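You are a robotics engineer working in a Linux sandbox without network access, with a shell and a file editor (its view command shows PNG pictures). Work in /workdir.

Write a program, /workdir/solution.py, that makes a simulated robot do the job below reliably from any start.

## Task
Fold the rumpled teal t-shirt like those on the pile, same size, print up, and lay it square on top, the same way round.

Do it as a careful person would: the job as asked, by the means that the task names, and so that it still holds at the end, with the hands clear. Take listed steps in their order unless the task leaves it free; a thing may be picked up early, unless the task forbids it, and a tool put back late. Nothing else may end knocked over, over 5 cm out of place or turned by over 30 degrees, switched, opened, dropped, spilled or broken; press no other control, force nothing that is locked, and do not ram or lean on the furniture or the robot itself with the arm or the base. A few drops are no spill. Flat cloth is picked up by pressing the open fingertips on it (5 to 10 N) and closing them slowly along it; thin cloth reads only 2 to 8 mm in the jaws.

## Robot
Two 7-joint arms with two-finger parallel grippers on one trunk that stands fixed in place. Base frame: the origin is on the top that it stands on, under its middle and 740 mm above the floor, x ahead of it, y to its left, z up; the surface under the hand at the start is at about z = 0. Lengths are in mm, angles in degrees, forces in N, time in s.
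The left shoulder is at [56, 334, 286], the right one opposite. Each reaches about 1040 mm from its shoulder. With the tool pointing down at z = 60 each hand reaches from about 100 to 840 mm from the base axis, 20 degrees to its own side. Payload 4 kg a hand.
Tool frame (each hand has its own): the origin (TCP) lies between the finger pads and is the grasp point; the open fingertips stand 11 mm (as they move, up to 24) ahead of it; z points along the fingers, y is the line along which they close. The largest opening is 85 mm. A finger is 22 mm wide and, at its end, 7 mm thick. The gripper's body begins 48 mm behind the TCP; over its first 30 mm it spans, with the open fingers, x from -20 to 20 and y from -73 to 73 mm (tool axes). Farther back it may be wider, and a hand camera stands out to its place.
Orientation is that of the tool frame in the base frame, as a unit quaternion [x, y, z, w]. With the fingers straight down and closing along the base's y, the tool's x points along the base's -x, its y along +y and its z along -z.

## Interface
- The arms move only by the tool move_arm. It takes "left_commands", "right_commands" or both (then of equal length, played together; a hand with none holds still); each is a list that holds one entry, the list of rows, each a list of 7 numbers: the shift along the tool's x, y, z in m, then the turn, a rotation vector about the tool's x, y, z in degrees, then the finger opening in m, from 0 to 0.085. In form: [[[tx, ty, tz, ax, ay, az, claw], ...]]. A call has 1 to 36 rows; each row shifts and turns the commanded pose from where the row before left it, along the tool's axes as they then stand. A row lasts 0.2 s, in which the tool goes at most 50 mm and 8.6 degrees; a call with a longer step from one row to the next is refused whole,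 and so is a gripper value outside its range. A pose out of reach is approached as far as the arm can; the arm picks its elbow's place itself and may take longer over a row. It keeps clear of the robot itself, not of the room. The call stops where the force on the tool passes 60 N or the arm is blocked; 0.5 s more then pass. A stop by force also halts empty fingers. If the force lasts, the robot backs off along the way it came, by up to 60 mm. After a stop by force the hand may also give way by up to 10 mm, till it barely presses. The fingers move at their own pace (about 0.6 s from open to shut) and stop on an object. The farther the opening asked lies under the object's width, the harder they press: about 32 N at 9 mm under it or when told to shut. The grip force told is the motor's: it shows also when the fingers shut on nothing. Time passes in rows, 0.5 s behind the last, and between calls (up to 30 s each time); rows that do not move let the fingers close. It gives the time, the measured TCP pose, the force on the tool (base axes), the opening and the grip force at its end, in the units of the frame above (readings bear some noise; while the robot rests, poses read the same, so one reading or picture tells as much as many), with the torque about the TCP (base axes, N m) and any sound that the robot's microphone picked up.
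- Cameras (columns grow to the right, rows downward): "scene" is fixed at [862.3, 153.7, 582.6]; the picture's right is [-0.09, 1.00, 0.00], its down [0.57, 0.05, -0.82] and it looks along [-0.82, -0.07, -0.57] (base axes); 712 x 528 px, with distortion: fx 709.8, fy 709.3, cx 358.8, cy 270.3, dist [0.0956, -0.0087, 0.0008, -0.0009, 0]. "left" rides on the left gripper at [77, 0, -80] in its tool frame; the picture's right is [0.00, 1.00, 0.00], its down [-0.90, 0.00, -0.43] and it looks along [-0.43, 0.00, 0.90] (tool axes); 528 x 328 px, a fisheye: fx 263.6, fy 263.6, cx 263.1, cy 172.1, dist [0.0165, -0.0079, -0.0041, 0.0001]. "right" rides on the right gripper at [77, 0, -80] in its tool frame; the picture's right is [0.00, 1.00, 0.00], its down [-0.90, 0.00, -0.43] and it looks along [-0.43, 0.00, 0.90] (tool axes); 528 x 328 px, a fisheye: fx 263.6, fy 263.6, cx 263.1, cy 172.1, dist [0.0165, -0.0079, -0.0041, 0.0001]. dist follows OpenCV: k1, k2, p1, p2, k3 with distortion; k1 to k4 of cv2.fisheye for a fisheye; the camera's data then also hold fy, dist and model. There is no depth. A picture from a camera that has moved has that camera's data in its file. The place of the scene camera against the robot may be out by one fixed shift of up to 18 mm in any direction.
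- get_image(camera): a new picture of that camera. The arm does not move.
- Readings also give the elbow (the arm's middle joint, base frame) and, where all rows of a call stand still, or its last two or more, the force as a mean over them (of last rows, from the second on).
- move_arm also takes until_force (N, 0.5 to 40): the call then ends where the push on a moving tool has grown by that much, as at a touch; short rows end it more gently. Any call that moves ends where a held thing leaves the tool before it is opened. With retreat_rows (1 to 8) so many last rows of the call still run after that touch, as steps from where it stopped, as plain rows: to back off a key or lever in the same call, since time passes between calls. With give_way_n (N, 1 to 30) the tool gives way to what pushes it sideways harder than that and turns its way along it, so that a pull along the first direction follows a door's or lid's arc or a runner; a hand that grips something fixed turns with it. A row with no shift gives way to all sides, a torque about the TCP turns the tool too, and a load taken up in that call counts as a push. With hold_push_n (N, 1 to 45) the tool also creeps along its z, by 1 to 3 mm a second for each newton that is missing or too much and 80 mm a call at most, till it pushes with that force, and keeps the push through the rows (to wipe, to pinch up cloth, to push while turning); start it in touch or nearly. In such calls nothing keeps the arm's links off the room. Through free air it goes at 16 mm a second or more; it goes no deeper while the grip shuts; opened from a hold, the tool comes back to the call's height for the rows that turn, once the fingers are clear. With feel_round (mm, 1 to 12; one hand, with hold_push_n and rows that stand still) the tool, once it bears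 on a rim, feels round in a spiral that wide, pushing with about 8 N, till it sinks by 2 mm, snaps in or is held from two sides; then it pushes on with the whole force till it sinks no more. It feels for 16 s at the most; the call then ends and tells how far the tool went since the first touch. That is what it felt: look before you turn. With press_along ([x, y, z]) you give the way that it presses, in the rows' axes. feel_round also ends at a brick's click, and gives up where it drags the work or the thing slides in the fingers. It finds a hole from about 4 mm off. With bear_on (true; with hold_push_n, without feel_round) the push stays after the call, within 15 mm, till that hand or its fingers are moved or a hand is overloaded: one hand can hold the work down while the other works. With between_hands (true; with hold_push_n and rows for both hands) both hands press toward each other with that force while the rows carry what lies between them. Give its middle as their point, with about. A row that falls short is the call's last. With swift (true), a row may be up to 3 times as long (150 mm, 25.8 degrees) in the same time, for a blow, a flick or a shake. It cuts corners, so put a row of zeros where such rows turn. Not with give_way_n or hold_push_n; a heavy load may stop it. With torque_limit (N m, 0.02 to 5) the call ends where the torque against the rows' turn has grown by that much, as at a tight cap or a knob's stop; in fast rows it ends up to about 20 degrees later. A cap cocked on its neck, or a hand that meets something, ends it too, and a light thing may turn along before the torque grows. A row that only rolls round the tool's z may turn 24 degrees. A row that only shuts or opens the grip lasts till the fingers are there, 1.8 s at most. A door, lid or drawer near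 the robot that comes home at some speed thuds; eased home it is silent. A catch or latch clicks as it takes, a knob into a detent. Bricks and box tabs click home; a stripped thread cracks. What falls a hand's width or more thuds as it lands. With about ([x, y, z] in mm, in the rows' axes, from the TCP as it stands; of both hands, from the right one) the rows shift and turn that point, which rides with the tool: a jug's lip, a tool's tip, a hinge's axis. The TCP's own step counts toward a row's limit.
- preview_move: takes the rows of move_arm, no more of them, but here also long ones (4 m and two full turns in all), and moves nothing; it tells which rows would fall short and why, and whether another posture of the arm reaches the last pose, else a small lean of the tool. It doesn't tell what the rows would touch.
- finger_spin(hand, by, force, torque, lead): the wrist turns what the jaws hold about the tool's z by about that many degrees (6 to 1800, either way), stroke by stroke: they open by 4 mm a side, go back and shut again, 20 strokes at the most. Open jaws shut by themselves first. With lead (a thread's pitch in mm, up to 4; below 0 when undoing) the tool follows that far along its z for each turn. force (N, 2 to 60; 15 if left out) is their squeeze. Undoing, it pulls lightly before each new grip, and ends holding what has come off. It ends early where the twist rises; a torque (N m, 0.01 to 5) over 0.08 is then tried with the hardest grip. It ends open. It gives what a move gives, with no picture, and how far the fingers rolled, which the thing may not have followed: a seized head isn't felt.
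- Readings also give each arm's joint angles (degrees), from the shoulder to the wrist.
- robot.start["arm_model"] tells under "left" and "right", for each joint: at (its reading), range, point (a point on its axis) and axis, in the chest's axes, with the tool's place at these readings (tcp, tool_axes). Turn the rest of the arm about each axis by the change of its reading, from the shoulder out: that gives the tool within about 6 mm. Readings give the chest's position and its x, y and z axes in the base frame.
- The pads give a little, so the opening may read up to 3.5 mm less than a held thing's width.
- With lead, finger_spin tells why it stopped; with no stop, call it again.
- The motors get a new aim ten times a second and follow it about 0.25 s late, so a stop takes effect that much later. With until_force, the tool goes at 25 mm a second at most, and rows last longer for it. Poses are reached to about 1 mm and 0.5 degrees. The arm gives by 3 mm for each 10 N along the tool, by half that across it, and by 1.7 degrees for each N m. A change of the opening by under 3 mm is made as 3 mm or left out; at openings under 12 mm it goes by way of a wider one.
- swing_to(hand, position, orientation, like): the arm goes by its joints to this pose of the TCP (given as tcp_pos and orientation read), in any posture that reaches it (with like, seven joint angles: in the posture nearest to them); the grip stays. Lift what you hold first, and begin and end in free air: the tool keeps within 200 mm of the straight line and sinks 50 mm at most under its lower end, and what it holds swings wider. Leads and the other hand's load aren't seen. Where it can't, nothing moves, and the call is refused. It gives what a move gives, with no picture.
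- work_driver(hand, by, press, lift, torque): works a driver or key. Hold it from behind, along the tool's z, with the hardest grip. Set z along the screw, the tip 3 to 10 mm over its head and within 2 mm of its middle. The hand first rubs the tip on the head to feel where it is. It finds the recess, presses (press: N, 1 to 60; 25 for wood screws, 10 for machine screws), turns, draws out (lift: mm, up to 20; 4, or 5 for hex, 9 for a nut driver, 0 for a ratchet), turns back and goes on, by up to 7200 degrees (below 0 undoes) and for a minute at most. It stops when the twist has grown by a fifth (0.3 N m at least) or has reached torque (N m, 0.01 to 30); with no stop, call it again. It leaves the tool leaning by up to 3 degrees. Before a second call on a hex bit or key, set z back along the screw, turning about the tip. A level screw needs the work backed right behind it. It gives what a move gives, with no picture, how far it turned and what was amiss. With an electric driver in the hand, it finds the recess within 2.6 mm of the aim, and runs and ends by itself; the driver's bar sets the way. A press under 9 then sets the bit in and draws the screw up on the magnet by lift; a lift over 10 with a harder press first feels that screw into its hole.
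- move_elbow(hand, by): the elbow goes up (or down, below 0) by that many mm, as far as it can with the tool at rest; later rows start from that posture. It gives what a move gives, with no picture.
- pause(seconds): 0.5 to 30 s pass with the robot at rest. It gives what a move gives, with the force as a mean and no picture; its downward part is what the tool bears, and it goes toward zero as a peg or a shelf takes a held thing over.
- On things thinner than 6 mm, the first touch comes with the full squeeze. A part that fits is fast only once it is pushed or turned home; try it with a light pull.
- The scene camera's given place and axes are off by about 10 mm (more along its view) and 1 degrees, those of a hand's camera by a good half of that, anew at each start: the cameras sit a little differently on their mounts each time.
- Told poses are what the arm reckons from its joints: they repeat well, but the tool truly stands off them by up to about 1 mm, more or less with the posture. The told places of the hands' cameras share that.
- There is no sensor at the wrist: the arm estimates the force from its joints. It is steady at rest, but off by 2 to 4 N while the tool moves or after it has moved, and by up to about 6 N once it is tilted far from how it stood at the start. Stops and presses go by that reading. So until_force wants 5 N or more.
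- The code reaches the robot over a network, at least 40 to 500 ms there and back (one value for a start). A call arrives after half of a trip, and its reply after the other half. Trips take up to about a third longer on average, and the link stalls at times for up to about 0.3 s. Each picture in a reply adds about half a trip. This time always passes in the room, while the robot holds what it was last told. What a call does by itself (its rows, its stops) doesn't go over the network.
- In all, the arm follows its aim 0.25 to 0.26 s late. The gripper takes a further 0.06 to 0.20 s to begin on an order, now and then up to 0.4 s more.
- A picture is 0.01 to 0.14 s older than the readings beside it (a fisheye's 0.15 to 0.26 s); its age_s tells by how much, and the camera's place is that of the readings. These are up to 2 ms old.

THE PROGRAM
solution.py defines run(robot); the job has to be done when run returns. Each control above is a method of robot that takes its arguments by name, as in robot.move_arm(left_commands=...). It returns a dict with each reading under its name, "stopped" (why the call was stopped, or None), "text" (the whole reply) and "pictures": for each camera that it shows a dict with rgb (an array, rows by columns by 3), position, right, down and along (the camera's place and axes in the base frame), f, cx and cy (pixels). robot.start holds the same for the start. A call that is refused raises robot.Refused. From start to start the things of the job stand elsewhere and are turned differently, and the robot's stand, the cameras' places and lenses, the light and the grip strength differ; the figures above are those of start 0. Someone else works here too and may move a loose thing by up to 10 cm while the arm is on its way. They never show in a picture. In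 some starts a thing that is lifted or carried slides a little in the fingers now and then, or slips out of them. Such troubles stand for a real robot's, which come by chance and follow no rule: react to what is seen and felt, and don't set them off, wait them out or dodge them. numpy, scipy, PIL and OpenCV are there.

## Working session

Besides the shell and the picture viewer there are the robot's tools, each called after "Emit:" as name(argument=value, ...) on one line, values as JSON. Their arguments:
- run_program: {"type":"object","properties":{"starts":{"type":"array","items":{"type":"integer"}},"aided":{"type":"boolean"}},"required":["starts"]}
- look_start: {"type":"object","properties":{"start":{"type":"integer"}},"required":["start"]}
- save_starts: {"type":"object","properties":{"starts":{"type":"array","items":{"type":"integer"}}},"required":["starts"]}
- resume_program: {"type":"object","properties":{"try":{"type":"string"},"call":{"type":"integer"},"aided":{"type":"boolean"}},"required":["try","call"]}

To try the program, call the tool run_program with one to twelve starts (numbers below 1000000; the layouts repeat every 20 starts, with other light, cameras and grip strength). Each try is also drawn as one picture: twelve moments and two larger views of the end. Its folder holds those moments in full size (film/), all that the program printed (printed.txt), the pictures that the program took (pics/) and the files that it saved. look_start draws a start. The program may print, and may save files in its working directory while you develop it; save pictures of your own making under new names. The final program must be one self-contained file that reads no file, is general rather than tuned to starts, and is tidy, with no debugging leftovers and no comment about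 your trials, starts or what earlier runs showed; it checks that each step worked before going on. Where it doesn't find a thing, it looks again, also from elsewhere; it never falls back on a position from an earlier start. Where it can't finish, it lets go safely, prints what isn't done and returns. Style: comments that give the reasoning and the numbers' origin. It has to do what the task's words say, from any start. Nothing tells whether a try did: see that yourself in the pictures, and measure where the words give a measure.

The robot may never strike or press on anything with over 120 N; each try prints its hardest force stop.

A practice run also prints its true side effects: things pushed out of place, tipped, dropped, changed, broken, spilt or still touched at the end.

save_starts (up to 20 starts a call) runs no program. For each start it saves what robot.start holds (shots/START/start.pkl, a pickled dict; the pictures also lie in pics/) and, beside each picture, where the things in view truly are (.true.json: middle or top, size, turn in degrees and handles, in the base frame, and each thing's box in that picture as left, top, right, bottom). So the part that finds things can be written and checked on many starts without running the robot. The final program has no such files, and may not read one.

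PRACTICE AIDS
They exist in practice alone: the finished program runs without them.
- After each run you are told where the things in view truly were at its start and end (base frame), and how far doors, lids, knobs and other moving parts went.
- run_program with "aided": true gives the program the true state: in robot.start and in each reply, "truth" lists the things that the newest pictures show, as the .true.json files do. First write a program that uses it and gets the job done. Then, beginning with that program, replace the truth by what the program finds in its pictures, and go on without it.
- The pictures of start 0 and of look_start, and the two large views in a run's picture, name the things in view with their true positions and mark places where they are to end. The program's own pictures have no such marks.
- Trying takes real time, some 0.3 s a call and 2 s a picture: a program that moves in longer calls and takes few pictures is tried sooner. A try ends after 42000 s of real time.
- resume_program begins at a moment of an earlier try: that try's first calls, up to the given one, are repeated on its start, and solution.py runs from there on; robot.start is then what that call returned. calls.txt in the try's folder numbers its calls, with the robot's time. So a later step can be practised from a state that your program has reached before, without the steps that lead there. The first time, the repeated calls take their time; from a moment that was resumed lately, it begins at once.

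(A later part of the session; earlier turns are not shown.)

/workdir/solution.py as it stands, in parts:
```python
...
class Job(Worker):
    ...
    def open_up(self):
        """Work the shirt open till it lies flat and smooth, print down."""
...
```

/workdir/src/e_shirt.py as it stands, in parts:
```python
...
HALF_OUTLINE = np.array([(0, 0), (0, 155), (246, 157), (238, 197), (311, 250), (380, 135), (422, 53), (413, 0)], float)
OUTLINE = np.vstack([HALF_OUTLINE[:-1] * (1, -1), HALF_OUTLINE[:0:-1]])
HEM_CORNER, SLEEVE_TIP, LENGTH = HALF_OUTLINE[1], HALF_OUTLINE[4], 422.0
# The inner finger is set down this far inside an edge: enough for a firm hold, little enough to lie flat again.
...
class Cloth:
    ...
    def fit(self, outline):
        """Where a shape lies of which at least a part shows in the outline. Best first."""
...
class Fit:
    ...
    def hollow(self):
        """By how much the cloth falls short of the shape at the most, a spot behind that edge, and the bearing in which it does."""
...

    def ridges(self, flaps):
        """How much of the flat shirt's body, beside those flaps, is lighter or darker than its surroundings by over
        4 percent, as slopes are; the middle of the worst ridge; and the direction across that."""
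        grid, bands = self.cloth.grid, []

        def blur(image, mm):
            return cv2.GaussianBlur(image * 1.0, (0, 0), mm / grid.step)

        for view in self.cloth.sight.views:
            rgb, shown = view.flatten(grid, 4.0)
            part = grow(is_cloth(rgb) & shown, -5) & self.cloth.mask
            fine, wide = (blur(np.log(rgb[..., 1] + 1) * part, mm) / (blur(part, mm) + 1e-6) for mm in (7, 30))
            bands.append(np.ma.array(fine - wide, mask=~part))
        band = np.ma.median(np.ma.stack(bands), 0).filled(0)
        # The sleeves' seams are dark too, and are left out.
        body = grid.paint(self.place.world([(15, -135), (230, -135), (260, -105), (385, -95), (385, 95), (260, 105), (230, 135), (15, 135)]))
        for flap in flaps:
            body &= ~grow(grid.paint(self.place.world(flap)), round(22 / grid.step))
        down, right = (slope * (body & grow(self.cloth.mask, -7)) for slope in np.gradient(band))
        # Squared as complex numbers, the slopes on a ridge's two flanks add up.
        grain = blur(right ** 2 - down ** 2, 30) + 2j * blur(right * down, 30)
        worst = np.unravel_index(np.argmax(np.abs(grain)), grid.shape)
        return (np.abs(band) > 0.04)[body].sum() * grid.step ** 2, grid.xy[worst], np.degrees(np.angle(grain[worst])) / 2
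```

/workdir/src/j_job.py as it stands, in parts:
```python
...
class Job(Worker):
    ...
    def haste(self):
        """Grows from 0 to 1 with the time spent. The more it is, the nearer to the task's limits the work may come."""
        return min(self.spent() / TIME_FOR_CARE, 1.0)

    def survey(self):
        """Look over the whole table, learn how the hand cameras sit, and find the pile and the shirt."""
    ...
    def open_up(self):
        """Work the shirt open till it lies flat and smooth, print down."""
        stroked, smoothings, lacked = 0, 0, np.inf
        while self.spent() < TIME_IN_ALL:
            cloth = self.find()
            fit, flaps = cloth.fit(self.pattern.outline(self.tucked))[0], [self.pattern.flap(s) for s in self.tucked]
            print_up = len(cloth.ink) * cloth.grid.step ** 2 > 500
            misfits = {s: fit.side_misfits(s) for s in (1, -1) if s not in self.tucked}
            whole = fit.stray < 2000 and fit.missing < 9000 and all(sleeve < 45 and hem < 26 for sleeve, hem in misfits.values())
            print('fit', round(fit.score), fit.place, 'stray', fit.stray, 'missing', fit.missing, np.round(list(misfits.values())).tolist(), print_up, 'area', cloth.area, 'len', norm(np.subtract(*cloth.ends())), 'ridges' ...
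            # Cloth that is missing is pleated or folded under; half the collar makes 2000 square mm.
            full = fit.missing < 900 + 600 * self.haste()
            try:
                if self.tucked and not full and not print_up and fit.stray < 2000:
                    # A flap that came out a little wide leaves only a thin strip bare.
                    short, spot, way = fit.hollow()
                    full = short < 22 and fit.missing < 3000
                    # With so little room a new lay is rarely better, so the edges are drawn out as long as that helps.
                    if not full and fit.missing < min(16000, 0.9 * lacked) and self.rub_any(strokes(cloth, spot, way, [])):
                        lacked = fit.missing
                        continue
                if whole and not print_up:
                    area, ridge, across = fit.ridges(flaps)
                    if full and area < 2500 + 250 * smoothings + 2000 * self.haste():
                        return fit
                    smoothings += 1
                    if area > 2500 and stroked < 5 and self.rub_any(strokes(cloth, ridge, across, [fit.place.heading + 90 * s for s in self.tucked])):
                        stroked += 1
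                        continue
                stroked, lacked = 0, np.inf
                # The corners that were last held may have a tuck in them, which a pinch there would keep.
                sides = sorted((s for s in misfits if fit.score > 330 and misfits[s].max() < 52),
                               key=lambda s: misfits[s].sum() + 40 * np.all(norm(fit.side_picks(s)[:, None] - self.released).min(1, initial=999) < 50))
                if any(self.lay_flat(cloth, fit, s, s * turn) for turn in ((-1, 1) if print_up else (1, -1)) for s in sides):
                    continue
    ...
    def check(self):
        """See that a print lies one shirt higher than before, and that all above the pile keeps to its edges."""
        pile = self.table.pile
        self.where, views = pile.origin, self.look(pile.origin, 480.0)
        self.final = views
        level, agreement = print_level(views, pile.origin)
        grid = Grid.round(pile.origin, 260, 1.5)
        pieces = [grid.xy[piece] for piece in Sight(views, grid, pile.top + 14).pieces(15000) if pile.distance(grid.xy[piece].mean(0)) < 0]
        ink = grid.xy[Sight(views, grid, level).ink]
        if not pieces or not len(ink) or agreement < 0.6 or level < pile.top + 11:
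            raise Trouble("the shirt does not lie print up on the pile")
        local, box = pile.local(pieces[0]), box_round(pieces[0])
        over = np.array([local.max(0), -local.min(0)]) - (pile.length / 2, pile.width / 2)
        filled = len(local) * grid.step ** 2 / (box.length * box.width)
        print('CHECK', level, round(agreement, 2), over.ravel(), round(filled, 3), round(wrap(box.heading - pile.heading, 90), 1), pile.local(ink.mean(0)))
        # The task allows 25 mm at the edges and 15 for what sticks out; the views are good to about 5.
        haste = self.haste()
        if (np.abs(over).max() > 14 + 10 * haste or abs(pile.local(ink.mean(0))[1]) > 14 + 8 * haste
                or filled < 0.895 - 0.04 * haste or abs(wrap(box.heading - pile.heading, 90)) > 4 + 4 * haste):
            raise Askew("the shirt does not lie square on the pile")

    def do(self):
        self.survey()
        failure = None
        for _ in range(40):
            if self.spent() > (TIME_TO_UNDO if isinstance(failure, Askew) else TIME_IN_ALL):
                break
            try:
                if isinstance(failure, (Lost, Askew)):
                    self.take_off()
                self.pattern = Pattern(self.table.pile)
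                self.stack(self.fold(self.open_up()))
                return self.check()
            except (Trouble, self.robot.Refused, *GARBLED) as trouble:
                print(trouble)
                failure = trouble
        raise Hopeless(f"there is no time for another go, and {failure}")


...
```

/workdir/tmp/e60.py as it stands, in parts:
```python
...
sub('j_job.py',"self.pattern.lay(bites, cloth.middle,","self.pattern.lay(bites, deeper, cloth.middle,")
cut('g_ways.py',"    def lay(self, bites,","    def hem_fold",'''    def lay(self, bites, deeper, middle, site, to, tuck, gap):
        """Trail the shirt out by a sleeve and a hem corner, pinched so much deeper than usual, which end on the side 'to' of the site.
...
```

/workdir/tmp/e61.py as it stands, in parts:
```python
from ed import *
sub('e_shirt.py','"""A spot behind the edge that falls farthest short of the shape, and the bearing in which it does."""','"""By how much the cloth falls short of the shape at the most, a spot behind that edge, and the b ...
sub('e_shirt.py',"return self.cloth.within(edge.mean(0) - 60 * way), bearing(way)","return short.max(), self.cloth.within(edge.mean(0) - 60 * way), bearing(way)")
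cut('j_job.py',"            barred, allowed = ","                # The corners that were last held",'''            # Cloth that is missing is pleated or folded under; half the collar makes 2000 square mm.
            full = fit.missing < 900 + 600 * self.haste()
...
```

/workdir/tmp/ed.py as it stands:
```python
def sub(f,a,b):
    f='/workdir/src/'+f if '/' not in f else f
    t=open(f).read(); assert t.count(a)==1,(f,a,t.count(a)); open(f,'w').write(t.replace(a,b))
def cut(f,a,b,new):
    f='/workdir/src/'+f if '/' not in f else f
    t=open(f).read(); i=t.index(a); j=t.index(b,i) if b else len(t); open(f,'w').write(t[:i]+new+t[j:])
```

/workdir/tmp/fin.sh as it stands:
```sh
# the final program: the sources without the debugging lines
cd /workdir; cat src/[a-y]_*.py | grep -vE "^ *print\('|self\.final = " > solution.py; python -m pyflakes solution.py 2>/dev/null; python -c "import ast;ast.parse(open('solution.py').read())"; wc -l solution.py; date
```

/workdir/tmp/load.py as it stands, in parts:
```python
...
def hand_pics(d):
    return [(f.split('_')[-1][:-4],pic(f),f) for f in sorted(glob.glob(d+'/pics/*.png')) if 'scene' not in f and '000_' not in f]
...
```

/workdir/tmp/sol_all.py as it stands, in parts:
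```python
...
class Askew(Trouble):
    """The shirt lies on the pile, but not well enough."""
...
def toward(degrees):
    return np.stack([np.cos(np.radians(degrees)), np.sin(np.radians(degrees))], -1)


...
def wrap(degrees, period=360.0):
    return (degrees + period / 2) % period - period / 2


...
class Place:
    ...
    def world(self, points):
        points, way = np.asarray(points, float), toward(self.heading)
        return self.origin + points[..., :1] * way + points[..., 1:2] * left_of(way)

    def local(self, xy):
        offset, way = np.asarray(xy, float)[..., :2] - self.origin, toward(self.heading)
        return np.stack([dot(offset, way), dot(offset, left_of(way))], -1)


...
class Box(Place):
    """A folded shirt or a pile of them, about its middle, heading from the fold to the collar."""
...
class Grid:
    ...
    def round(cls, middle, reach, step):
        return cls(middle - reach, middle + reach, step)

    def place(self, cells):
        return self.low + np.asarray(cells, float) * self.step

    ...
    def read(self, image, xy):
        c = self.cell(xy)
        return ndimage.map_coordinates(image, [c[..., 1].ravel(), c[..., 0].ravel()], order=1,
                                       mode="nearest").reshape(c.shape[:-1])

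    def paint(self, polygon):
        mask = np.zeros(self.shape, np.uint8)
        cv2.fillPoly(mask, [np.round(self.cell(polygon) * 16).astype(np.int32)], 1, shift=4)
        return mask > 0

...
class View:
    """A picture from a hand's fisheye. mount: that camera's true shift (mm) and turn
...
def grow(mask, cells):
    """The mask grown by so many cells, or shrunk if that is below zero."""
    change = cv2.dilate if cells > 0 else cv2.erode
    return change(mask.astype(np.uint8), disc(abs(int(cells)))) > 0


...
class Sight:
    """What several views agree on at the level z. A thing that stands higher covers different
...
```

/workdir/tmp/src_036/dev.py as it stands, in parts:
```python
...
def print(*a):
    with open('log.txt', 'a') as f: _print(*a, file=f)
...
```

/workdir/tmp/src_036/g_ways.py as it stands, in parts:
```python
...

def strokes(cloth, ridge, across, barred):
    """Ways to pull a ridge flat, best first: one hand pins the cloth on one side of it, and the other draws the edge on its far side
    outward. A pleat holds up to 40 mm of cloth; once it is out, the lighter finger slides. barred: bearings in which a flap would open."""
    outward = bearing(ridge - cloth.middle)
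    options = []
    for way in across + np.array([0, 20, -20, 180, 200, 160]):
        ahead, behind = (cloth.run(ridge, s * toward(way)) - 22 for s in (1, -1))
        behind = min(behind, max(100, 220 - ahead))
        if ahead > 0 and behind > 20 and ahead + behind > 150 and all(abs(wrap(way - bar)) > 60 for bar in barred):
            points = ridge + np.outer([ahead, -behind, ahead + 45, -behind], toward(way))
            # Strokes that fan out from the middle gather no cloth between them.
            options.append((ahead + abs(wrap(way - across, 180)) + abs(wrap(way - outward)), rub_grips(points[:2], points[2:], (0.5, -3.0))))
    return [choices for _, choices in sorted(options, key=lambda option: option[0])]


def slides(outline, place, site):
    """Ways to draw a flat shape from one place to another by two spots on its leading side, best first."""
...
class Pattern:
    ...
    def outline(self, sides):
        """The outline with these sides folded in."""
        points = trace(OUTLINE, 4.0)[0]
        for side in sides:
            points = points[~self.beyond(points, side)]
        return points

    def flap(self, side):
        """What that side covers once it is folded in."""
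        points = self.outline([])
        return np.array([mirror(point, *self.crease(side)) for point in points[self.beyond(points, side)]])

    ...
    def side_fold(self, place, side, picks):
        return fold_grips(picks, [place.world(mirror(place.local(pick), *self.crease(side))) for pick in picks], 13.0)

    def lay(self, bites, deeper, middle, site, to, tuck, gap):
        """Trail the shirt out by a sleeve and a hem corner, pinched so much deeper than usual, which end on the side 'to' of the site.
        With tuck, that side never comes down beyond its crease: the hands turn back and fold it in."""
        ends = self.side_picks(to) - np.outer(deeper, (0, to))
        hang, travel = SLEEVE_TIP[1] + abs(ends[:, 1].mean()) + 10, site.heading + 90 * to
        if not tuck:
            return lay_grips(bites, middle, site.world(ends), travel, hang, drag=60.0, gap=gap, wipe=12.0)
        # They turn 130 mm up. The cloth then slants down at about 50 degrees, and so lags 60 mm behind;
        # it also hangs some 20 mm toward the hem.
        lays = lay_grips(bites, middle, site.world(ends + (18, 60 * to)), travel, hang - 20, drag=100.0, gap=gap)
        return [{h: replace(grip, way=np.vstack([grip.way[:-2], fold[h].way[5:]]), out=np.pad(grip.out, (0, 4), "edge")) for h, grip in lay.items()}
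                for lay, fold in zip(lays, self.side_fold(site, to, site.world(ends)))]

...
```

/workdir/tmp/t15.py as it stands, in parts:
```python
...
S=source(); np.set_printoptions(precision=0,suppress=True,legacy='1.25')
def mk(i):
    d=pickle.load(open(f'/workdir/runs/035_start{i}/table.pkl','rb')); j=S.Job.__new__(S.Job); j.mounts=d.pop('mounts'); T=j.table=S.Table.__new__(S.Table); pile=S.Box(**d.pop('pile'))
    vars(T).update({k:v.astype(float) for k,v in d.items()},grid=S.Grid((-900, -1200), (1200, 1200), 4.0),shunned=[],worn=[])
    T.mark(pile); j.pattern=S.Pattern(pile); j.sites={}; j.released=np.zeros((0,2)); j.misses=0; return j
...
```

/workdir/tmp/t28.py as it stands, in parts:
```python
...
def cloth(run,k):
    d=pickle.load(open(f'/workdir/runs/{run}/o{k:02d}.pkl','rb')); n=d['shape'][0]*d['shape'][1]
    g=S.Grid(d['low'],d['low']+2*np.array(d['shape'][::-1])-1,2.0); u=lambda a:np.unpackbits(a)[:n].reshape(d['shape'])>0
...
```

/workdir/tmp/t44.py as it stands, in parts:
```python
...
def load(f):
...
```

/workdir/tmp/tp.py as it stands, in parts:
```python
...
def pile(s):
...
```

View /workdir/tmp/b4.png

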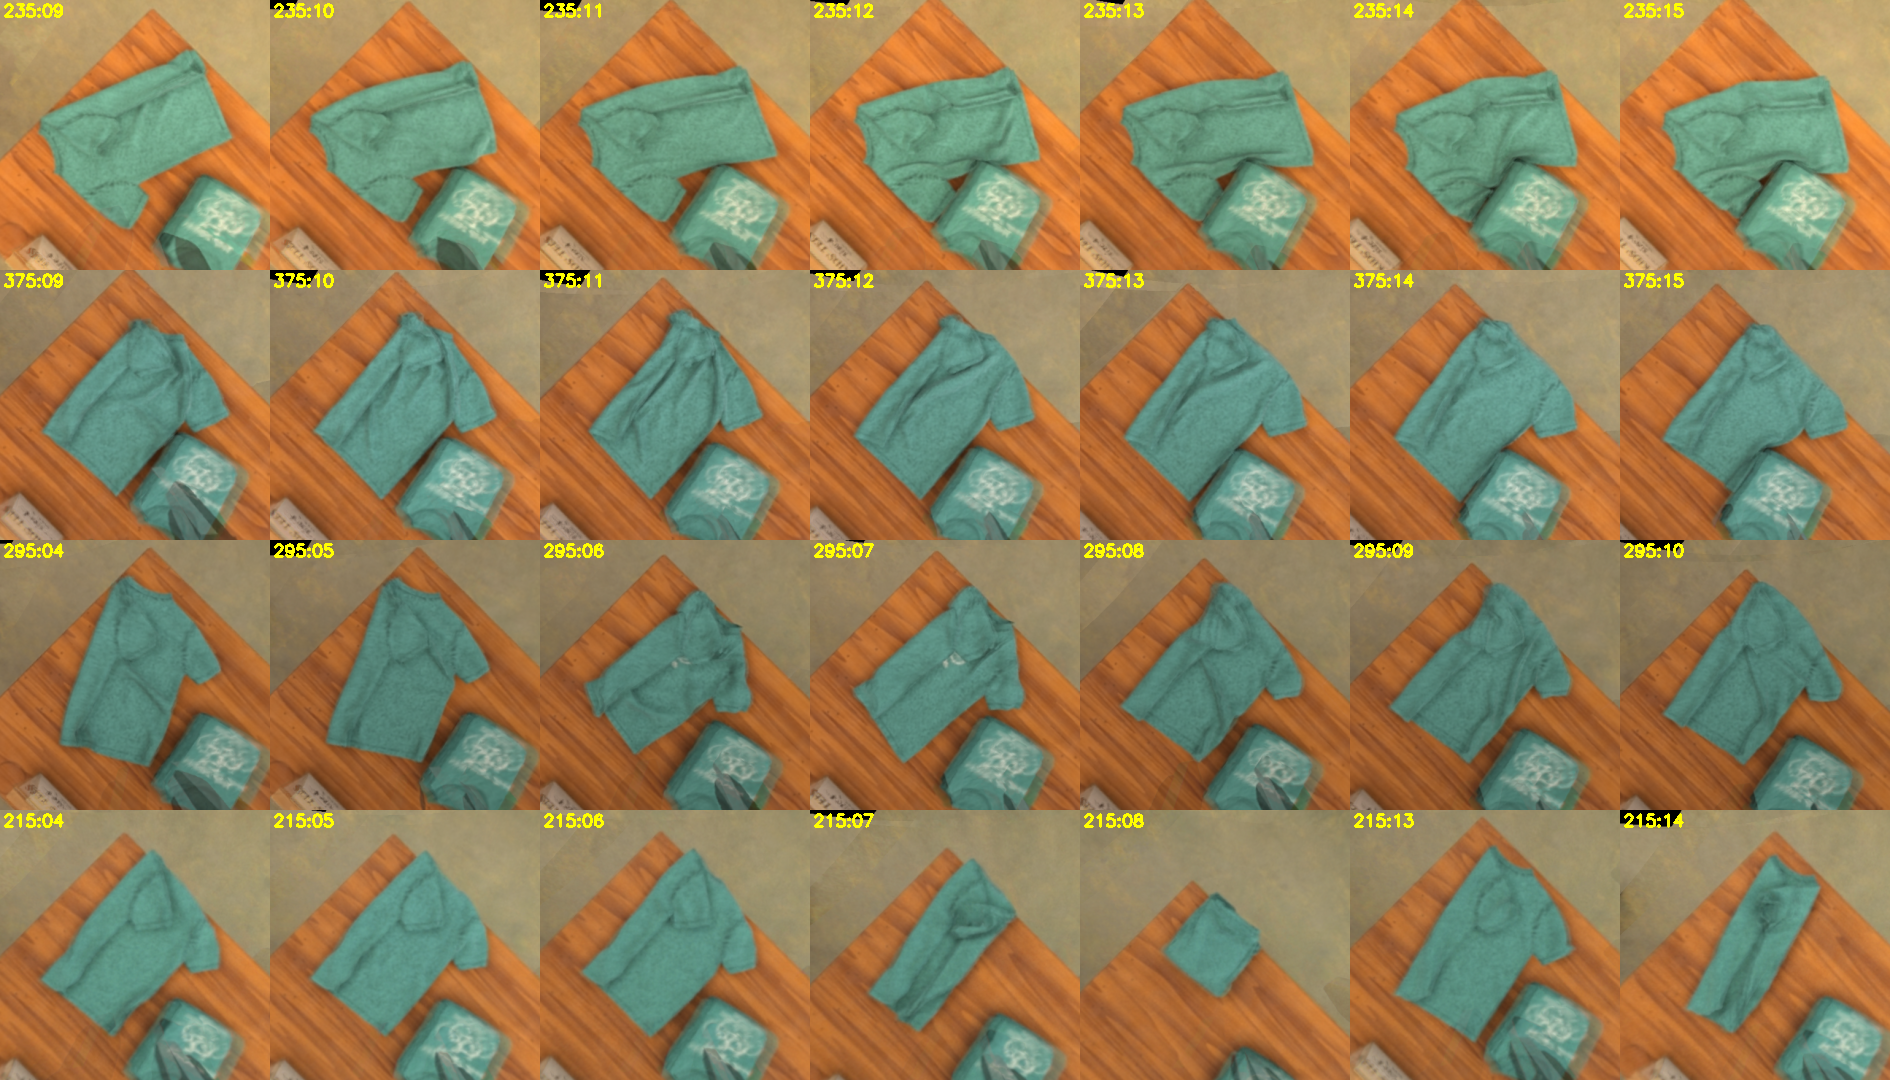

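```bash
cd /workdir/tmp && cat > e62.py <<'EOF'
from ed import *
sub('g_ways.py',"def strokes(cloth, ridge, across, barred):","def strokes(cloth, ridge, across, covered):")
sub('g_ways.py',"the lighter finger slides. barred: bearings in which a flap would open.","the lighter finger slides.\n    covered: the cells under a flap, where a finger would only shift the flap.")
cut('g_ways.py',"        if ahead > 0 and behind > 20","            # Strokes that fan out",'''        points = ridge + np.outer([ahead, -behind, ahead + 45, -behind], toward(way))
        if ahead > 0 and behind > 20 and ahead + behind > 150 and not cloth.grid.read(covered * 1.0, points[:2]).any():
''')
sub('g_ways.py',"site.world(ends + (18, 60 * to))","site.world(ends + (9, 60 * to))")
sub('g_ways.py',"self.side_fold(site, to, site.world(ends)))]","self.side_fold(site, to, site.world(ends - (9, 0))))]")
sub('g_ways.py',"it also hangs some 20 mm toward the hem.","it also hangs some 18 mm toward the hem.")
sub('e_shirt.py',"    def ridges(self, flaps):",'''    def under(self, flaps):
        """The cells that these flaps cover."""
        return np.any([np.zeros_like(self.bare)] + [self.cloth.grid.paint(self.place.world(flap)) for flap in flaps], 0)

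    def ridges(self, covered):''')
sub('e_shirt.py',"beside those flaps,","beside the covered cells,")
sub('e_shirt.py','''        for flap in flaps:
            body &= ~grow(grid.paint(self.place.world(flap)), round(22 / grid.step))
''','''        body &= ~grow(covered, round(22 / grid.step))
''')
sub('j_job.py',"            fit, flaps = cloth.fit(self.pattern.outline(self.tucked))[0], [self.pattern.flap(s) for s in self.tucked]\n","            fit = cloth.fit(self.pattern.outline(self.tucked))[0]\n            covered = fit.under([self.pattern.flap(s) for s in self.tucked])\n")
sub('j_job.py',"fit.ridges(flaps)[0]","fit.ridges(covered)[0]")
sub('j_job.py',"= fit.ridges(flaps)","= fit.ridges(covered)")
sub('j_job.py',"strokes(cloth, spot, way, [])","strokes(cloth, spot, way, covered)")
sub('j_job.py',"strokes(cloth, ridge, across, [fit.place.heading + 90 * s for s in self.tucked])","strokes(cloth, ridge, across, covered)")
sub('j_job.py',"                    if full and area < 2500 + 250 * smoothings + 2000 * self.haste():","                    # In a full outline, a ridge holds little cloth; one that stays after several strokes is only a soft wave.\n                    if full and area < (4500 if self.tucked else 2500) + 250 * smoothings + 2000 * self.haste():")
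cut('j_job.py',"        if (np.abs(over).max() > 14","    def do(self):",'''        if np.abs(over).max() > 14 + 10 * haste or filled < 0.895 - 0.04 * haste or abs(wrap(box.heading - pile.heading, 90)) > 4 + 4 * haste:
            raise Askew("the shirt does not lie square on the pile")
        # Where the shirt falls short of the pile, the outline can't show it, but the print does. Its top line, 28 mm high, points to the collar.
        low, high = np.percentile(ink[:, 0], (1, 99))
        along, across = ink[ink[:, 0] > high - 28].T
        collar = across.mean() - 65 * np.polyfit(across, along, 1)[0]
        print('COLLAR', collar, high - low)
        if max(abs(collar), abs(ink[:, 1].mean())) > 15 + 8 * haste:
            raise Askew("the collar is not in the middle")
        if high - low < PRINT_LENGTH - 6 - 10 * haste:
            raise Askew("a crease runs across the print")

''')
sub('j_job.py',"        ink = grid.xy[Sight(views, grid, level).ink]\n","        ink = pile.local(grid.xy[Sight(views, grid, level).ink])\n")
sub('j_job.py',"1), pile.local(ink.mean(0)))","1), ink.mean(0))")
sub('j_job.py','"""See that a print lies one shirt higher than before, and that all above the pile keeps to its edges."""','"""See that a print lies one shirt higher than before, smooth and in the middle, and that all above the pile keeps to its edges."""')
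sub('e_shirt.py',"HEM_CORNER, SLEEVE_TIP, LENGTH = HALF_OUTLINE[1], HALF_OUTLINE[4], 422.0","HEM_CORNER, SLEEVE_TIP, LENGTH, PRINT_LENGTH = HALF_OUTLINE[1], HALF_OUTLINE[4], 422.0, 104.0")
EOF
python e62.py && cd .. && sed -n '/def check/,/def do/p' src/j_job.py && export OMP_NUM_THREADS=1 && cat > tmp/t56.py <<'EOF'
# the new check on all recorded end views, and open_up's stroke code on a recorded look
import sys,re,glob,os,types; sys.path.insert(0,'/workdir/tmp')
from t28 import *
S.print=lambda *a:None
def one(f):
    d=os.path.dirname(f); n=int(re.search(r'final(\d+)',f)[1]); sv=pickle.load(open(d+'/survey.pkl','rb')); L=open(d+'/log.txt').read().split('\n')
    T=[i for i,l in enumerate(L) if l.startswith('TRUTH')]
    if len(T)<n: return None
    pl=[l for l in L[:T[n-1]] if l.startswith('PILE')]; t=float(re.findall(r' t=([\d.]+)',' '.join(L[:T[n-1]]))[-1])
    j=S.Job.__new__(S.Job); j.table=types.SimpleNamespace(pile=eval(pl[-1][5:],dict(Box=S.Box,array=np.array,np=np)) if pl else S.Box(**sv['pile']))
    j.look=lambda *a:[S.View(h,p,sv['mounts'][h]) for h,p in pickle.load(open(f,'rb'))]; j.spent=lambda:t
    try: j.check(); r='ok'
    except S.Trouble as e: r=str(e)
    return d[14:]+f':{n}','folded on the pile' in ' '.join(L[T[n-1]:T[n-1]+2]),r
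R=[r for r in Pool(2).map(one,sorted(f for r in ('024','026','028','033','036') for f in glob.glob(f'/workdir/runs/{r}_*/final[0-9].pkl')),1) if r]
print(len(R),sum(r[1] for r in R),[r for r in R if r[1]!=(r[2]=='ok')])
j=mk(15)
for run,k,s in (('036_start235',9,-1),('036_start295',4,1),('036_start375',9,1),('036_start395',5,-1)):
    c=cloth(run,k); f=c.fit(j.pattern.outline([s]))[0]; cov=f.under([j.pattern.flap(s)]); h=f.hollow(); print(run,k,f.missing,cov.sum(),f.under([]).shape,f.under([]).sum(),h,len(S.strokes(c,*h[1:],cov)),len(S.strokes(c,*h[1:],f.under([]))))
EOF
python tmp/t56.py
```

```text
    def check(self):
        """See that a print lies one shirt higher than before, smooth and in the middle, and that all above the pile keeps to its edges."""
        pile = self.table.pile
        self.where, views = pile.origin, self.look(pile.origin, 480.0)
        self.final = views
        level, agreement = print_level(views, pile.origin)
        grid = Grid.round(pile.origin, 260, 1.5)
        pieces = [grid.xy[piece] for piece in Sight(views, grid, pile.top + 14).pieces(15000) if pile.distance(grid.xy[piece].mean(0)) < 0]
        ink = pile.local(grid.xy[Sight(views, grid, level).ink])
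        if not pieces or not len(ink) or agreement < 0.6 or level < pile.top + 11:
            raise Trouble("the shirt does not lie print up on the pile")
        local, box = pile.local(pieces[0]), box_round(pieces[0])
        over = np.array([local.max(0), -local.min(0)]) - (pile.length / 2, pile.width / 2)
        filled = len(local) * grid.step ** 2 / (box.length * box.width)
        print('CHECK', level, round(agreement, 2), over.ravel(), round(filled, 3), round(wrap(box.heading - pile.heading, 90), 1), ink.mean(0))
        # The task allows 25 mm at the edges and 15 for what sticks out; the views are good to about 5.
        haste = self.haste()
        if np.abs(over).max() > 14 + 10 * haste or filled < 0.895 - 0.04 * haste or abs(wrap(box.heading - pile.heading, 90)) > 4 + 4 * haste:
            raise Askew("the shirt does not lie square on the pile")
        # Where the shirt falls short of the pile, the outline can't show it, but the print does. Its top line, 28 mm high, points to the collar.
        low, high = np.percentile(ink[:, 0], (1, 99))
        along, across = ink[ink[:, 0] > high - 28].T
        collar = across.mean() - 65 * np.polyfit(across, along, 1)[0]
        print('COLLAR', collar, high - low)
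        if max(abs(collar), abs(ink[:, 1].mean())) > 15 + 8 * haste:
            raise Askew("the collar is not in the middle")
        if high - low < PRINT_LENGTH - 6 - 10 * haste:
            raise Askew("a crease runs across the print")

    def do(self):
57 40 [('024_start27:1', True, 'the shirt does not lie square on the pile'), ('024_start40:1', True, 'the collar is not in the middle'), ('036_start275:1', True, 'a crease runs across the print'), ('036_start395:1', True, 'the collar is not in the middle'), ('036_start435:1', True, 'the collar is not in the middle')]Traceback (most recent call last):
  File "/workdir/tmp/t56.py", line 19, in <module>
    c=cloth(run,k); f=c.fit(j.pattern.outline([s]))[0]; cov=f.under([j.pattern.flap(s)]); h=f.hollow(); print(run,k,f.missing,cov.sum(),f.under([]).shape,f.under([]).sum(),h,len(S.strokes(c,*h[1:],cov)),len(S.strokes(c,*h[1:],f.under([]))))
                                                                                            ~~~~~~~~^^
  File "sol_all", line 754, in hollow
    return _wrapfunc(a, 'argmax', axis=axis, out=out, **kwds)
    return bound(*args, **kwds)
ValueError: attempt to get argmax of an empty sequence
```

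```bash
cd /workdir && export OMP_NUM_THREADS=1 && cat > tmp/t57.py <<'EOF'
import sys,types; sys.path.insert(0,'/workdir/tmp')
from t28 import *
j=mk(15); j.ready=lambda p:True; j.spent=lambda:300.
class Stop(Exception): pass
def act(name):
    def f(plan,**k): print('  ->',name,sys._getframe(1).f_code.co_name,round(plan.cost,1)); raise Stop
    return f
j.rub=act('rub'); j.handle=act('handle'); S.print=lambda *a:None
V=[S.View(p[0],p[1],j.mounts[p[0]]) for p in hand_pics('/workdir/runs/036_start235')[:4]]
for run,k,s in (('036_start235',9,[-1]),('036_start375',9,[1]),('036_start395',5,[-1]),('036_start395',3,[])):
    c=cloth(run,k); c.sight.views=V; j.find=lambda:c; j.tucked=s; print(run,k)
    try: j.open_up(); print('  flat')
    except Stop: pass
EOF
python tmp/t57.py && bash tmp/fin.sh && grep -n "print(" solution.py && cp -r src tmp/src_037
```

```text
036_start235 9
  flat
036_start375 9
  -> handle draw_out 0.3
036_start395 5
  -> handle lay_flat 7.8
036_start395 3
  -> handle lay_flat 18.3
1679 solution.py
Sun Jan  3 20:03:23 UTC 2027
991:            print("The hands are not parked:", trouble)
1547:                print(trouble)
1590:                print(missed)
1624:                print(missed)
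1666:                print(trouble)
1675:        print("The shirt lies folded on the pile.")
1677:        print("Not done:", trouble)
```

Emit:
run_program(starts=[132,133,134,135,136,137,138,139,140,141,142,143], aided=false)

```text
start 132: the program ran to its end; ended at 1380 s after 491 calls; force stops 0; side effects: none; picture: runs/037_start132/film.png
truly, at the start (base frame, mm): toddler t-shirt middle [465.0, 27.0, 26.0], its own corners (two of the hem, then the upper outer ends) [[455.0, 43.0, 1.0], [447.0, -23.0, 1.0], [442.0, -65.0, 5.0], [458.0, 126.0, 1.0]], the middle of its top edge [395.0, -64.0, 1.0], 24% lying open; folded toddler t-shirt middle [661.0, 357.0, 52.0], turned 45.0 degrees; folded toddler t-shirt middle [652.0, 366.0, 31.0], turned 47.0 degrees; folded toddler t-shirt middle [656.0, 358.0, 10.0], turned 44.0 degrees
truly, at the end (base frame, mm): toddler t-shirt middle [668.0, 346.0, 77.0], its own corners (two of the hem, then the upper outer ends) [[582.0, 372.0, 73.0], [638.0, 434.0, 71.0], [605.0, 335.0, 94.0], [684.0, 405.0, 82.0]], the middle of its top edge [584.0, 430.0, 64.0], 27% lying open
a pinch came up short
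the shirt does not lie square on the pile
The shirt lies folded on the pile.

start 133: the program ran to its end; ended at 871 s after 272 calls; force stops 0; side effects: none; picture: runs/037_start133/film.png
truly, at the start (base frame, mm): toddler t-shirt middle [401.0, -206.0, 26.0], its own corners (two of the hem, then the upper outer ends) [[384.0, -197.0, 1.0], [410.0, -259.0, 1.0], [427.0, -298.0, 5.0], [346.0, -124.0, 1.0]], the middle of its top edge [385.0, -320.0, 1.0], 24% lying open; folded toddler t-shirt middle [334.0, 139.0, 52.0], turned 105.0 degrees; folded toddler t-shirt middle [323.0, 136.0, 31.0], turned 106.0 degrees; folded toddler t-shirt middle [330.0, 131.0, 10.0], turned 103.0 degrees
truly, at the end (base frame, mm): toddler t-shirt middle [349.0, 139.0, 75.0], its own corners (two of the hem, then the upper outer ends) [[287.0, 58.0, 68.0], [252.0, 139.0, 73.0], [340.0, 79.0, 84.0], [283.0, 185.0, 80.0]], the middle of its top edge [233.0, 104.0, 64.0], 28% lying open
The shirt lies folded on the pile.

start 134: the program ran to its end; ended at 755 s after 259 calls; force stops 0; side effects: none; picture: runs/037_start134/film.png
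truly, at the start (base frame, mm): toddler t-shirt middle [329.0, 67.0, 26.0], its own corners (two of the hem, then the upper outer ends) [[329.0, 85.0, 1.0], [288.0, 33.0, 1.0], [263.0, -1.0, 5.0], [373.0, 155.0, 1.0]], the middle of its top edge [222.0, 23.0, 1.0], 24% lying open; folded toddler t-shirt middle [506.0, 341.0, 52.0], turned 55.0 degrees; folded toddler t-shirt middle [494.0, 346.0, 31.0], turned 56.0 degrees; folded toddler t-shirt middle [495.0, 338.0, 10.0], turned 53.0 degrees; size sign middle [367.0, 651.0, 45.0], turned 45.0 degrees
truly, at the end (base frame, mm): toddler t-shirt middle [510.0, 328.0, 76.0], its own corners (two of the hem, then the upper outer ends) [[424.0, 343.0, 66.0], [470.0, 413.0, 66.0], [446.0, 309.0, 88.0], [523.0, 370.0, 79.0]], the middle of its top edge [404.0, 391.0, 64.0], 27% lying open; size sign middle [367.0, 651.0, 45.0], turned 45.0 degrees
a pinch came up short
The shirt lies folded on the pile.

start 135: the program ran to its end; ended at 1754 s after 637 calls; force stops 0; side effects: none; picture: runs/037_start135/film.png
truly, at the start (base frame, mm): toddler t-shirt middle [168.0, -49.0, 26.0], its own corners (two of the hem, then the upper outer ends) [[160.0, -32.0, 1.0], [144.0, -97.0, 1.0], [135.0, -138.0, 5.0], [171.0, 50.0, 1.0]], the middle of its top edge [89.0, -133.0, 1.0], 24% lying open; folded toddler t-shirt middle [273.0, 188.0, 52.0], turned 58.0 degrees; folded toddler t-shirt middle [262.0, 193.0, 31.0], turned 59.0 degrees; folded toddler t-shirt middle [263.0, 184.0, 10.0], turned 56.0 degrees
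truly, at the end (base frame, mm): toddler t-shirt middle [283.0, 180.0, 76.0], its own corners (two of the hem, then the upper outer ends) [[182.0, 177.0, 69.0], [257.0, 270.0, 72.0], [221.0, 173.0, 80.0], [295.0, 233.0, 78.0]], the middle of its top edge [177.0, 237.0, 64.0], 28% lying open; size sign middle [191.0, 545.0, 45.0], turned 45.0 degrees
a pinch came up short
the collar is not in the middle
a pinch came up short
the cloth slipped on the way
a pinch came up short
The shirt lies folded on the pile.

start 136: the program ran to its end; ended at 1334 s after 449 calls; force stops 0; side effects: none; picture: runs/037_start136/film.png
truly, at the start (base frame, mm): toddler t-shirt middle [306.0, 25.0, 26.0], its own corners (two of the hem, then the upper outer ends) [[295.0, 41.0, 1.0], [289.0, -25.0, 1.0], [285.0, -67.0, 5.0], [296.0, 123.0, 1.0]], the middle of its top edge [238.0, -68.0, 1.0], 24% lying open; folded toddler t-shirt middle [502.0, 334.0, 52.0], turned 58.0 degrees; folded toddler t-shirt middle [490.0, 339.0, 31.0], turned 59.0 degrees; folded toddler t-shirt middle [491.0, 330.0, 10.0], turned 56.0 degrees
truly, at the end (base frame, mm): toddler t-shirt middle [507.0, 334.0, 75.0], its own corners (two of the hem, then the upper outer ends) [[406.0, 322.0, 70.0], [454.0, 424.0, 65.0], [440.0, 326.0, 79.0], [514.0, 409.0, 76.0]], the middle of its top edge [406.0, 400.0, 63.0], 29% lying open; size sign middle [332.0, 615.0, 45.0], turned 45.0 degrees
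The shirt lies folded on the pile.

start 137: the program ran to its end; ended at 1409 s after 494 calls; force stops 0; side effects: none; picture: runs/037_start137/film.png
truly, at the start (base frame, mm): toddler t-shirt middle [436.0, 61.0, 26.0], its own corners (two of the hem, then the upper outer ends) [[417.0, 65.0, 1.0], [459.0, 13.0, 1.0], [486.0, -20.0, 5.0], [360.0, 124.0, 1.0]], the middle of its top edge [452.0, -53.0, 1.0], 24% lying open; folded toddler t-shirt middle [377.0, 374.0, 52.0], turned 90.0 degrees; folded toddler t-shirt middle [365.0, 376.0, 31.0], turned 91.0 degrees; folded toddler t-shirt middle [373.0, 372.0, 10.0], turned 88.0 degrees
truly, at the end (base frame, mm): toddler t-shirt middle [393.0, 373.0, 76.0], its own corners (two of the hem, then the upper outer ends) [[324.0, 304.0, 71.0], [330.0, 448.0, 77.0], [350.0, 315.0, 82.0], [357.0, 434.0, 76.0]], the middle of its top edge [276.0, 382.0, 64.0], 27% lying open; size sign middle [0.0, 470.0, 45.0], turned 90.0 degrees
the shirt does not lie square on the pile
The shirt lies folded on the pile.

start 138: the program ran to its end; ended at 1230 s after 434 calls; force stops 0; side effects: none; picture: runs/037_start138/film.png
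truly, at the start (base frame, mm): toddler t-shirt middle [210.0, 70.0, 26.0], its own corners (two of the hem, then the upper outer ends) [[191.0, 70.0, 1.0], [243.0, 29.0, 1.0], [276.0, 3.0, 5.0], [122.0, 116.0, 1.0]], the middle of its top edge [251.0, -37.0, 1.0], 24% lying open
truly, at the end (base frame, mm): toddler t-shirt middle [-80.0, 204.0, 75.0], its own corners (two of the hem, then the upper outer ends) [[-78.0, 122.0, 71.0], [-165.0, 169.0, 73.0], [-69.0, 152.0, 87.0], [-123.0, 151.0, 69.0]], the middle of its top edge [-147.0, 94.0, 63.0], 30% lying open
the shirt does not lie square on the pile
The shirt lies folded on the pile.

start 139: the program ran to its end; ended at 645 s after 233 calls; force stops 0; side effects: none; picture: runs/037_start139/film.png
truly, at the start (base frame, mm): toddler t-shirt middle [367.0, 44.0, 26.0], its own corners (two of the hem, then the upper outer ends) [[364.0, 62.0, 1.0], [332.0, 3.0, 1.0], [312.0, -34.0, 5.0], [396.0, 138.0, 1.0]], the middle of its top edge [269.0, -16.0, 1.0], 23% lying open; folded toddler t-shirt middle [643.0, 330.0, 52.0], turned 66.0 degrees; folded toddler t-shirt middle [636.0, 337.0, 31.0], turned 67.0 degrees; folded toddler t-shirt middle [638.0, 329.0, 10.0], turned 64.0 degrees
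truly, at the end (base frame, mm): toddler t-shirt middle [654.0, 318.0, 74.0], its own corners (two of the hem, then the upper outer ends) [[544.0, 303.0, 67.0], [593.0, 395.0, 72.0], [597.0, 278.0, 77.0], [642.0, 381.0, 73.0]], the middle of its top edge [547.0, 368.0, 64.0], 28% lying open
The shirt lies folded on the pile.

start 140: the program ran to its end; ended at 2186 s after 646 calls; force stops 0; side effects: none; picture: runs/037_start140/film.png
truly, at the start (base frame, mm): toddler t-shirt middle [400.0, 119.0, 26.0], its own corners (two of the hem, then the upper outer ends) [[383.0, 126.0, 1.0], [413.0, 67.0, 1.0], [432.0, 29.0, 5.0], [339.0, 196.0, 1.0]], the middle of its top edge [393.0, 4.0, 1.0], 24% lying open; folded toddler t-shirt middle [341.0, 417.0, 52.0], turned 77.0 degrees; folded toddler t-shirt middle [332.0, 427.0, 31.0], turned 78.0 degrees; folded toddler t-shirt middle [337.0, 419.0, 10.0], turned 76.0 degrees
truly, at the end (base frame, mm): toddler t-shirt middle [354.0, 412.0, 74.0], its own corners (two of the hem, then the upper outer ends) [[272.0, 378.0, 66.0], [281.0, 484.0, 64.0], [282.0, 384.0, 80.0], [333.0, 466.0, 79.0]], the middle of its top edge [237.0, 437.0, 64.0], 29% lying open; size sign middle [-50.0, 520.0, 45.0], turned 90.0 degrees
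a pinch came up short
the shirt does not lie square on the pile
a pinch came up short
the shirt does not lie square on the pile
The shirt lies folded on the pile.

start 141: the program ran to its end; ended at 818 s after 285 calls; force stops 0; side effects: none; picture: runs/037_start141/film.png
truly, at the start (base frame, mm): toddler t-shirt middle [292.0, 15.0, 26.0], its own corners (two of the hem, then the upper outer ends) [[279.0, 29.0, 1.0], [283.0, -38.0, 1.0], [287.0, -80.0, 5.0], [267.0, 110.0, 1.0]], the middle of its top edge [240.0, -88.0, 1.0], 24% lying open; folded toddler t-shirt middle [536.0, 292.0, 52.0], turned 37.0 degrees; folded toddler t-shirt middle [535.0, 304.0, 31.0], turned 38.0 degrees; folded toddler t-shirt middle [536.0, 297.0, 10.0], turned 36.0 degrees
truly, at the end (base frame, mm): toddler t-shirt middle [545.0, 276.0, 73.0], its own corners (two of the hem, then the upper outer ends) [[436.0, 303.0, 65.0], [534.0, 344.0, 76.0], [487.0, 294.0, 76.0], [564.0, 340.0, 76.0]], the middle of its top edge [461.0, 370.0, 64.0], 31% lying open; size sign middle [332.0, 686.0, 45.0], turned 45.0 degrees
The shirt lies folded on the pile.

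start 142: the program ran to its end; ended at 935 s after 250 calls; force stops 0; side effects: none; picture: runs/037_start142/film.png
truly, at the start (base frame, mm): toddler t-shirt middle [371.0, -247.0, 26.0], its own corners (two of the hem, then the upper outer ends) [[352.0, -249.0, 1.0], [407.0, -287.0, 1.0], [442.0, -310.0, 5.0], [280.0, -209.0, 1.0]], the middle of its top edge [420.0, -352.0, 1.0], 24% lying open; folded toddler t-shirt middle [364.0, 133.0, 52.0], turned 62.0 degrees; folded toddler t-shirt middle [358.0, 135.0, 31.0], turned 63.0 degrees; folded toddler t-shirt middle [361.0, 128.0, 10.0], turned 60.0 degrees
truly, at the end (base frame, mm): toddler t-shirt middle [371.0, 128.0, 74.0], its own corners (two of the hem, then the upper outer ends) [[269.0, 101.0, 69.0], [322.0, 210.0, 69.0], [302.0, 111.0, 83.0], [348.0, 198.0, 74.0]], the middle of its top edge [260.0, 182.0, 63.0], 29% lying open
The shirt lies folded on the pile.

start 143: the program ran to its end; ended at 1068 s after 340 calls; force stops 0; side effects: none; picture: runs/037_start143/film.png
truly, at the start (base frame, mm): toddler t-shirt middle [290.0, -35.0, 26.0], its own corners (two of the hem, then the upper outer ends) [[286.0, -17.0, 1.0], [257.0, -77.0, 1.0], [240.0, -116.0, 5.0], [313.0, 61.0, 1.0]], the middle of its top edge [195.0, -100.0, 1.0], 23% lying open; folded toddler t-shirt middle [600.0, 193.0, 52.0], turned 43.0 degrees; folded toddler t-shirt middle [594.0, 203.0, 31.0], turned 45.0 degrees; folded toddler t-shirt middle [596.0, 196.0, 10.0], turned 42.0 degrees
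truly, at the end (base frame, mm): toddler t-shirt middle [607.0, 187.0, 75.0], its own corners (two of the hem, then the upper outer ends) [[529.0, 230.0, 67.0], [582.0, 267.0, 68.0], [528.0, 186.0, 87.0], [620.0, 256.0, 73.0]], the middle of its top edge [522.0, 280.0, 65.0], 27% lying open; size sign middle [332.0, 545.0, 45.0], turned 45.0 degrees
The shirt lies folded on the pile.
```

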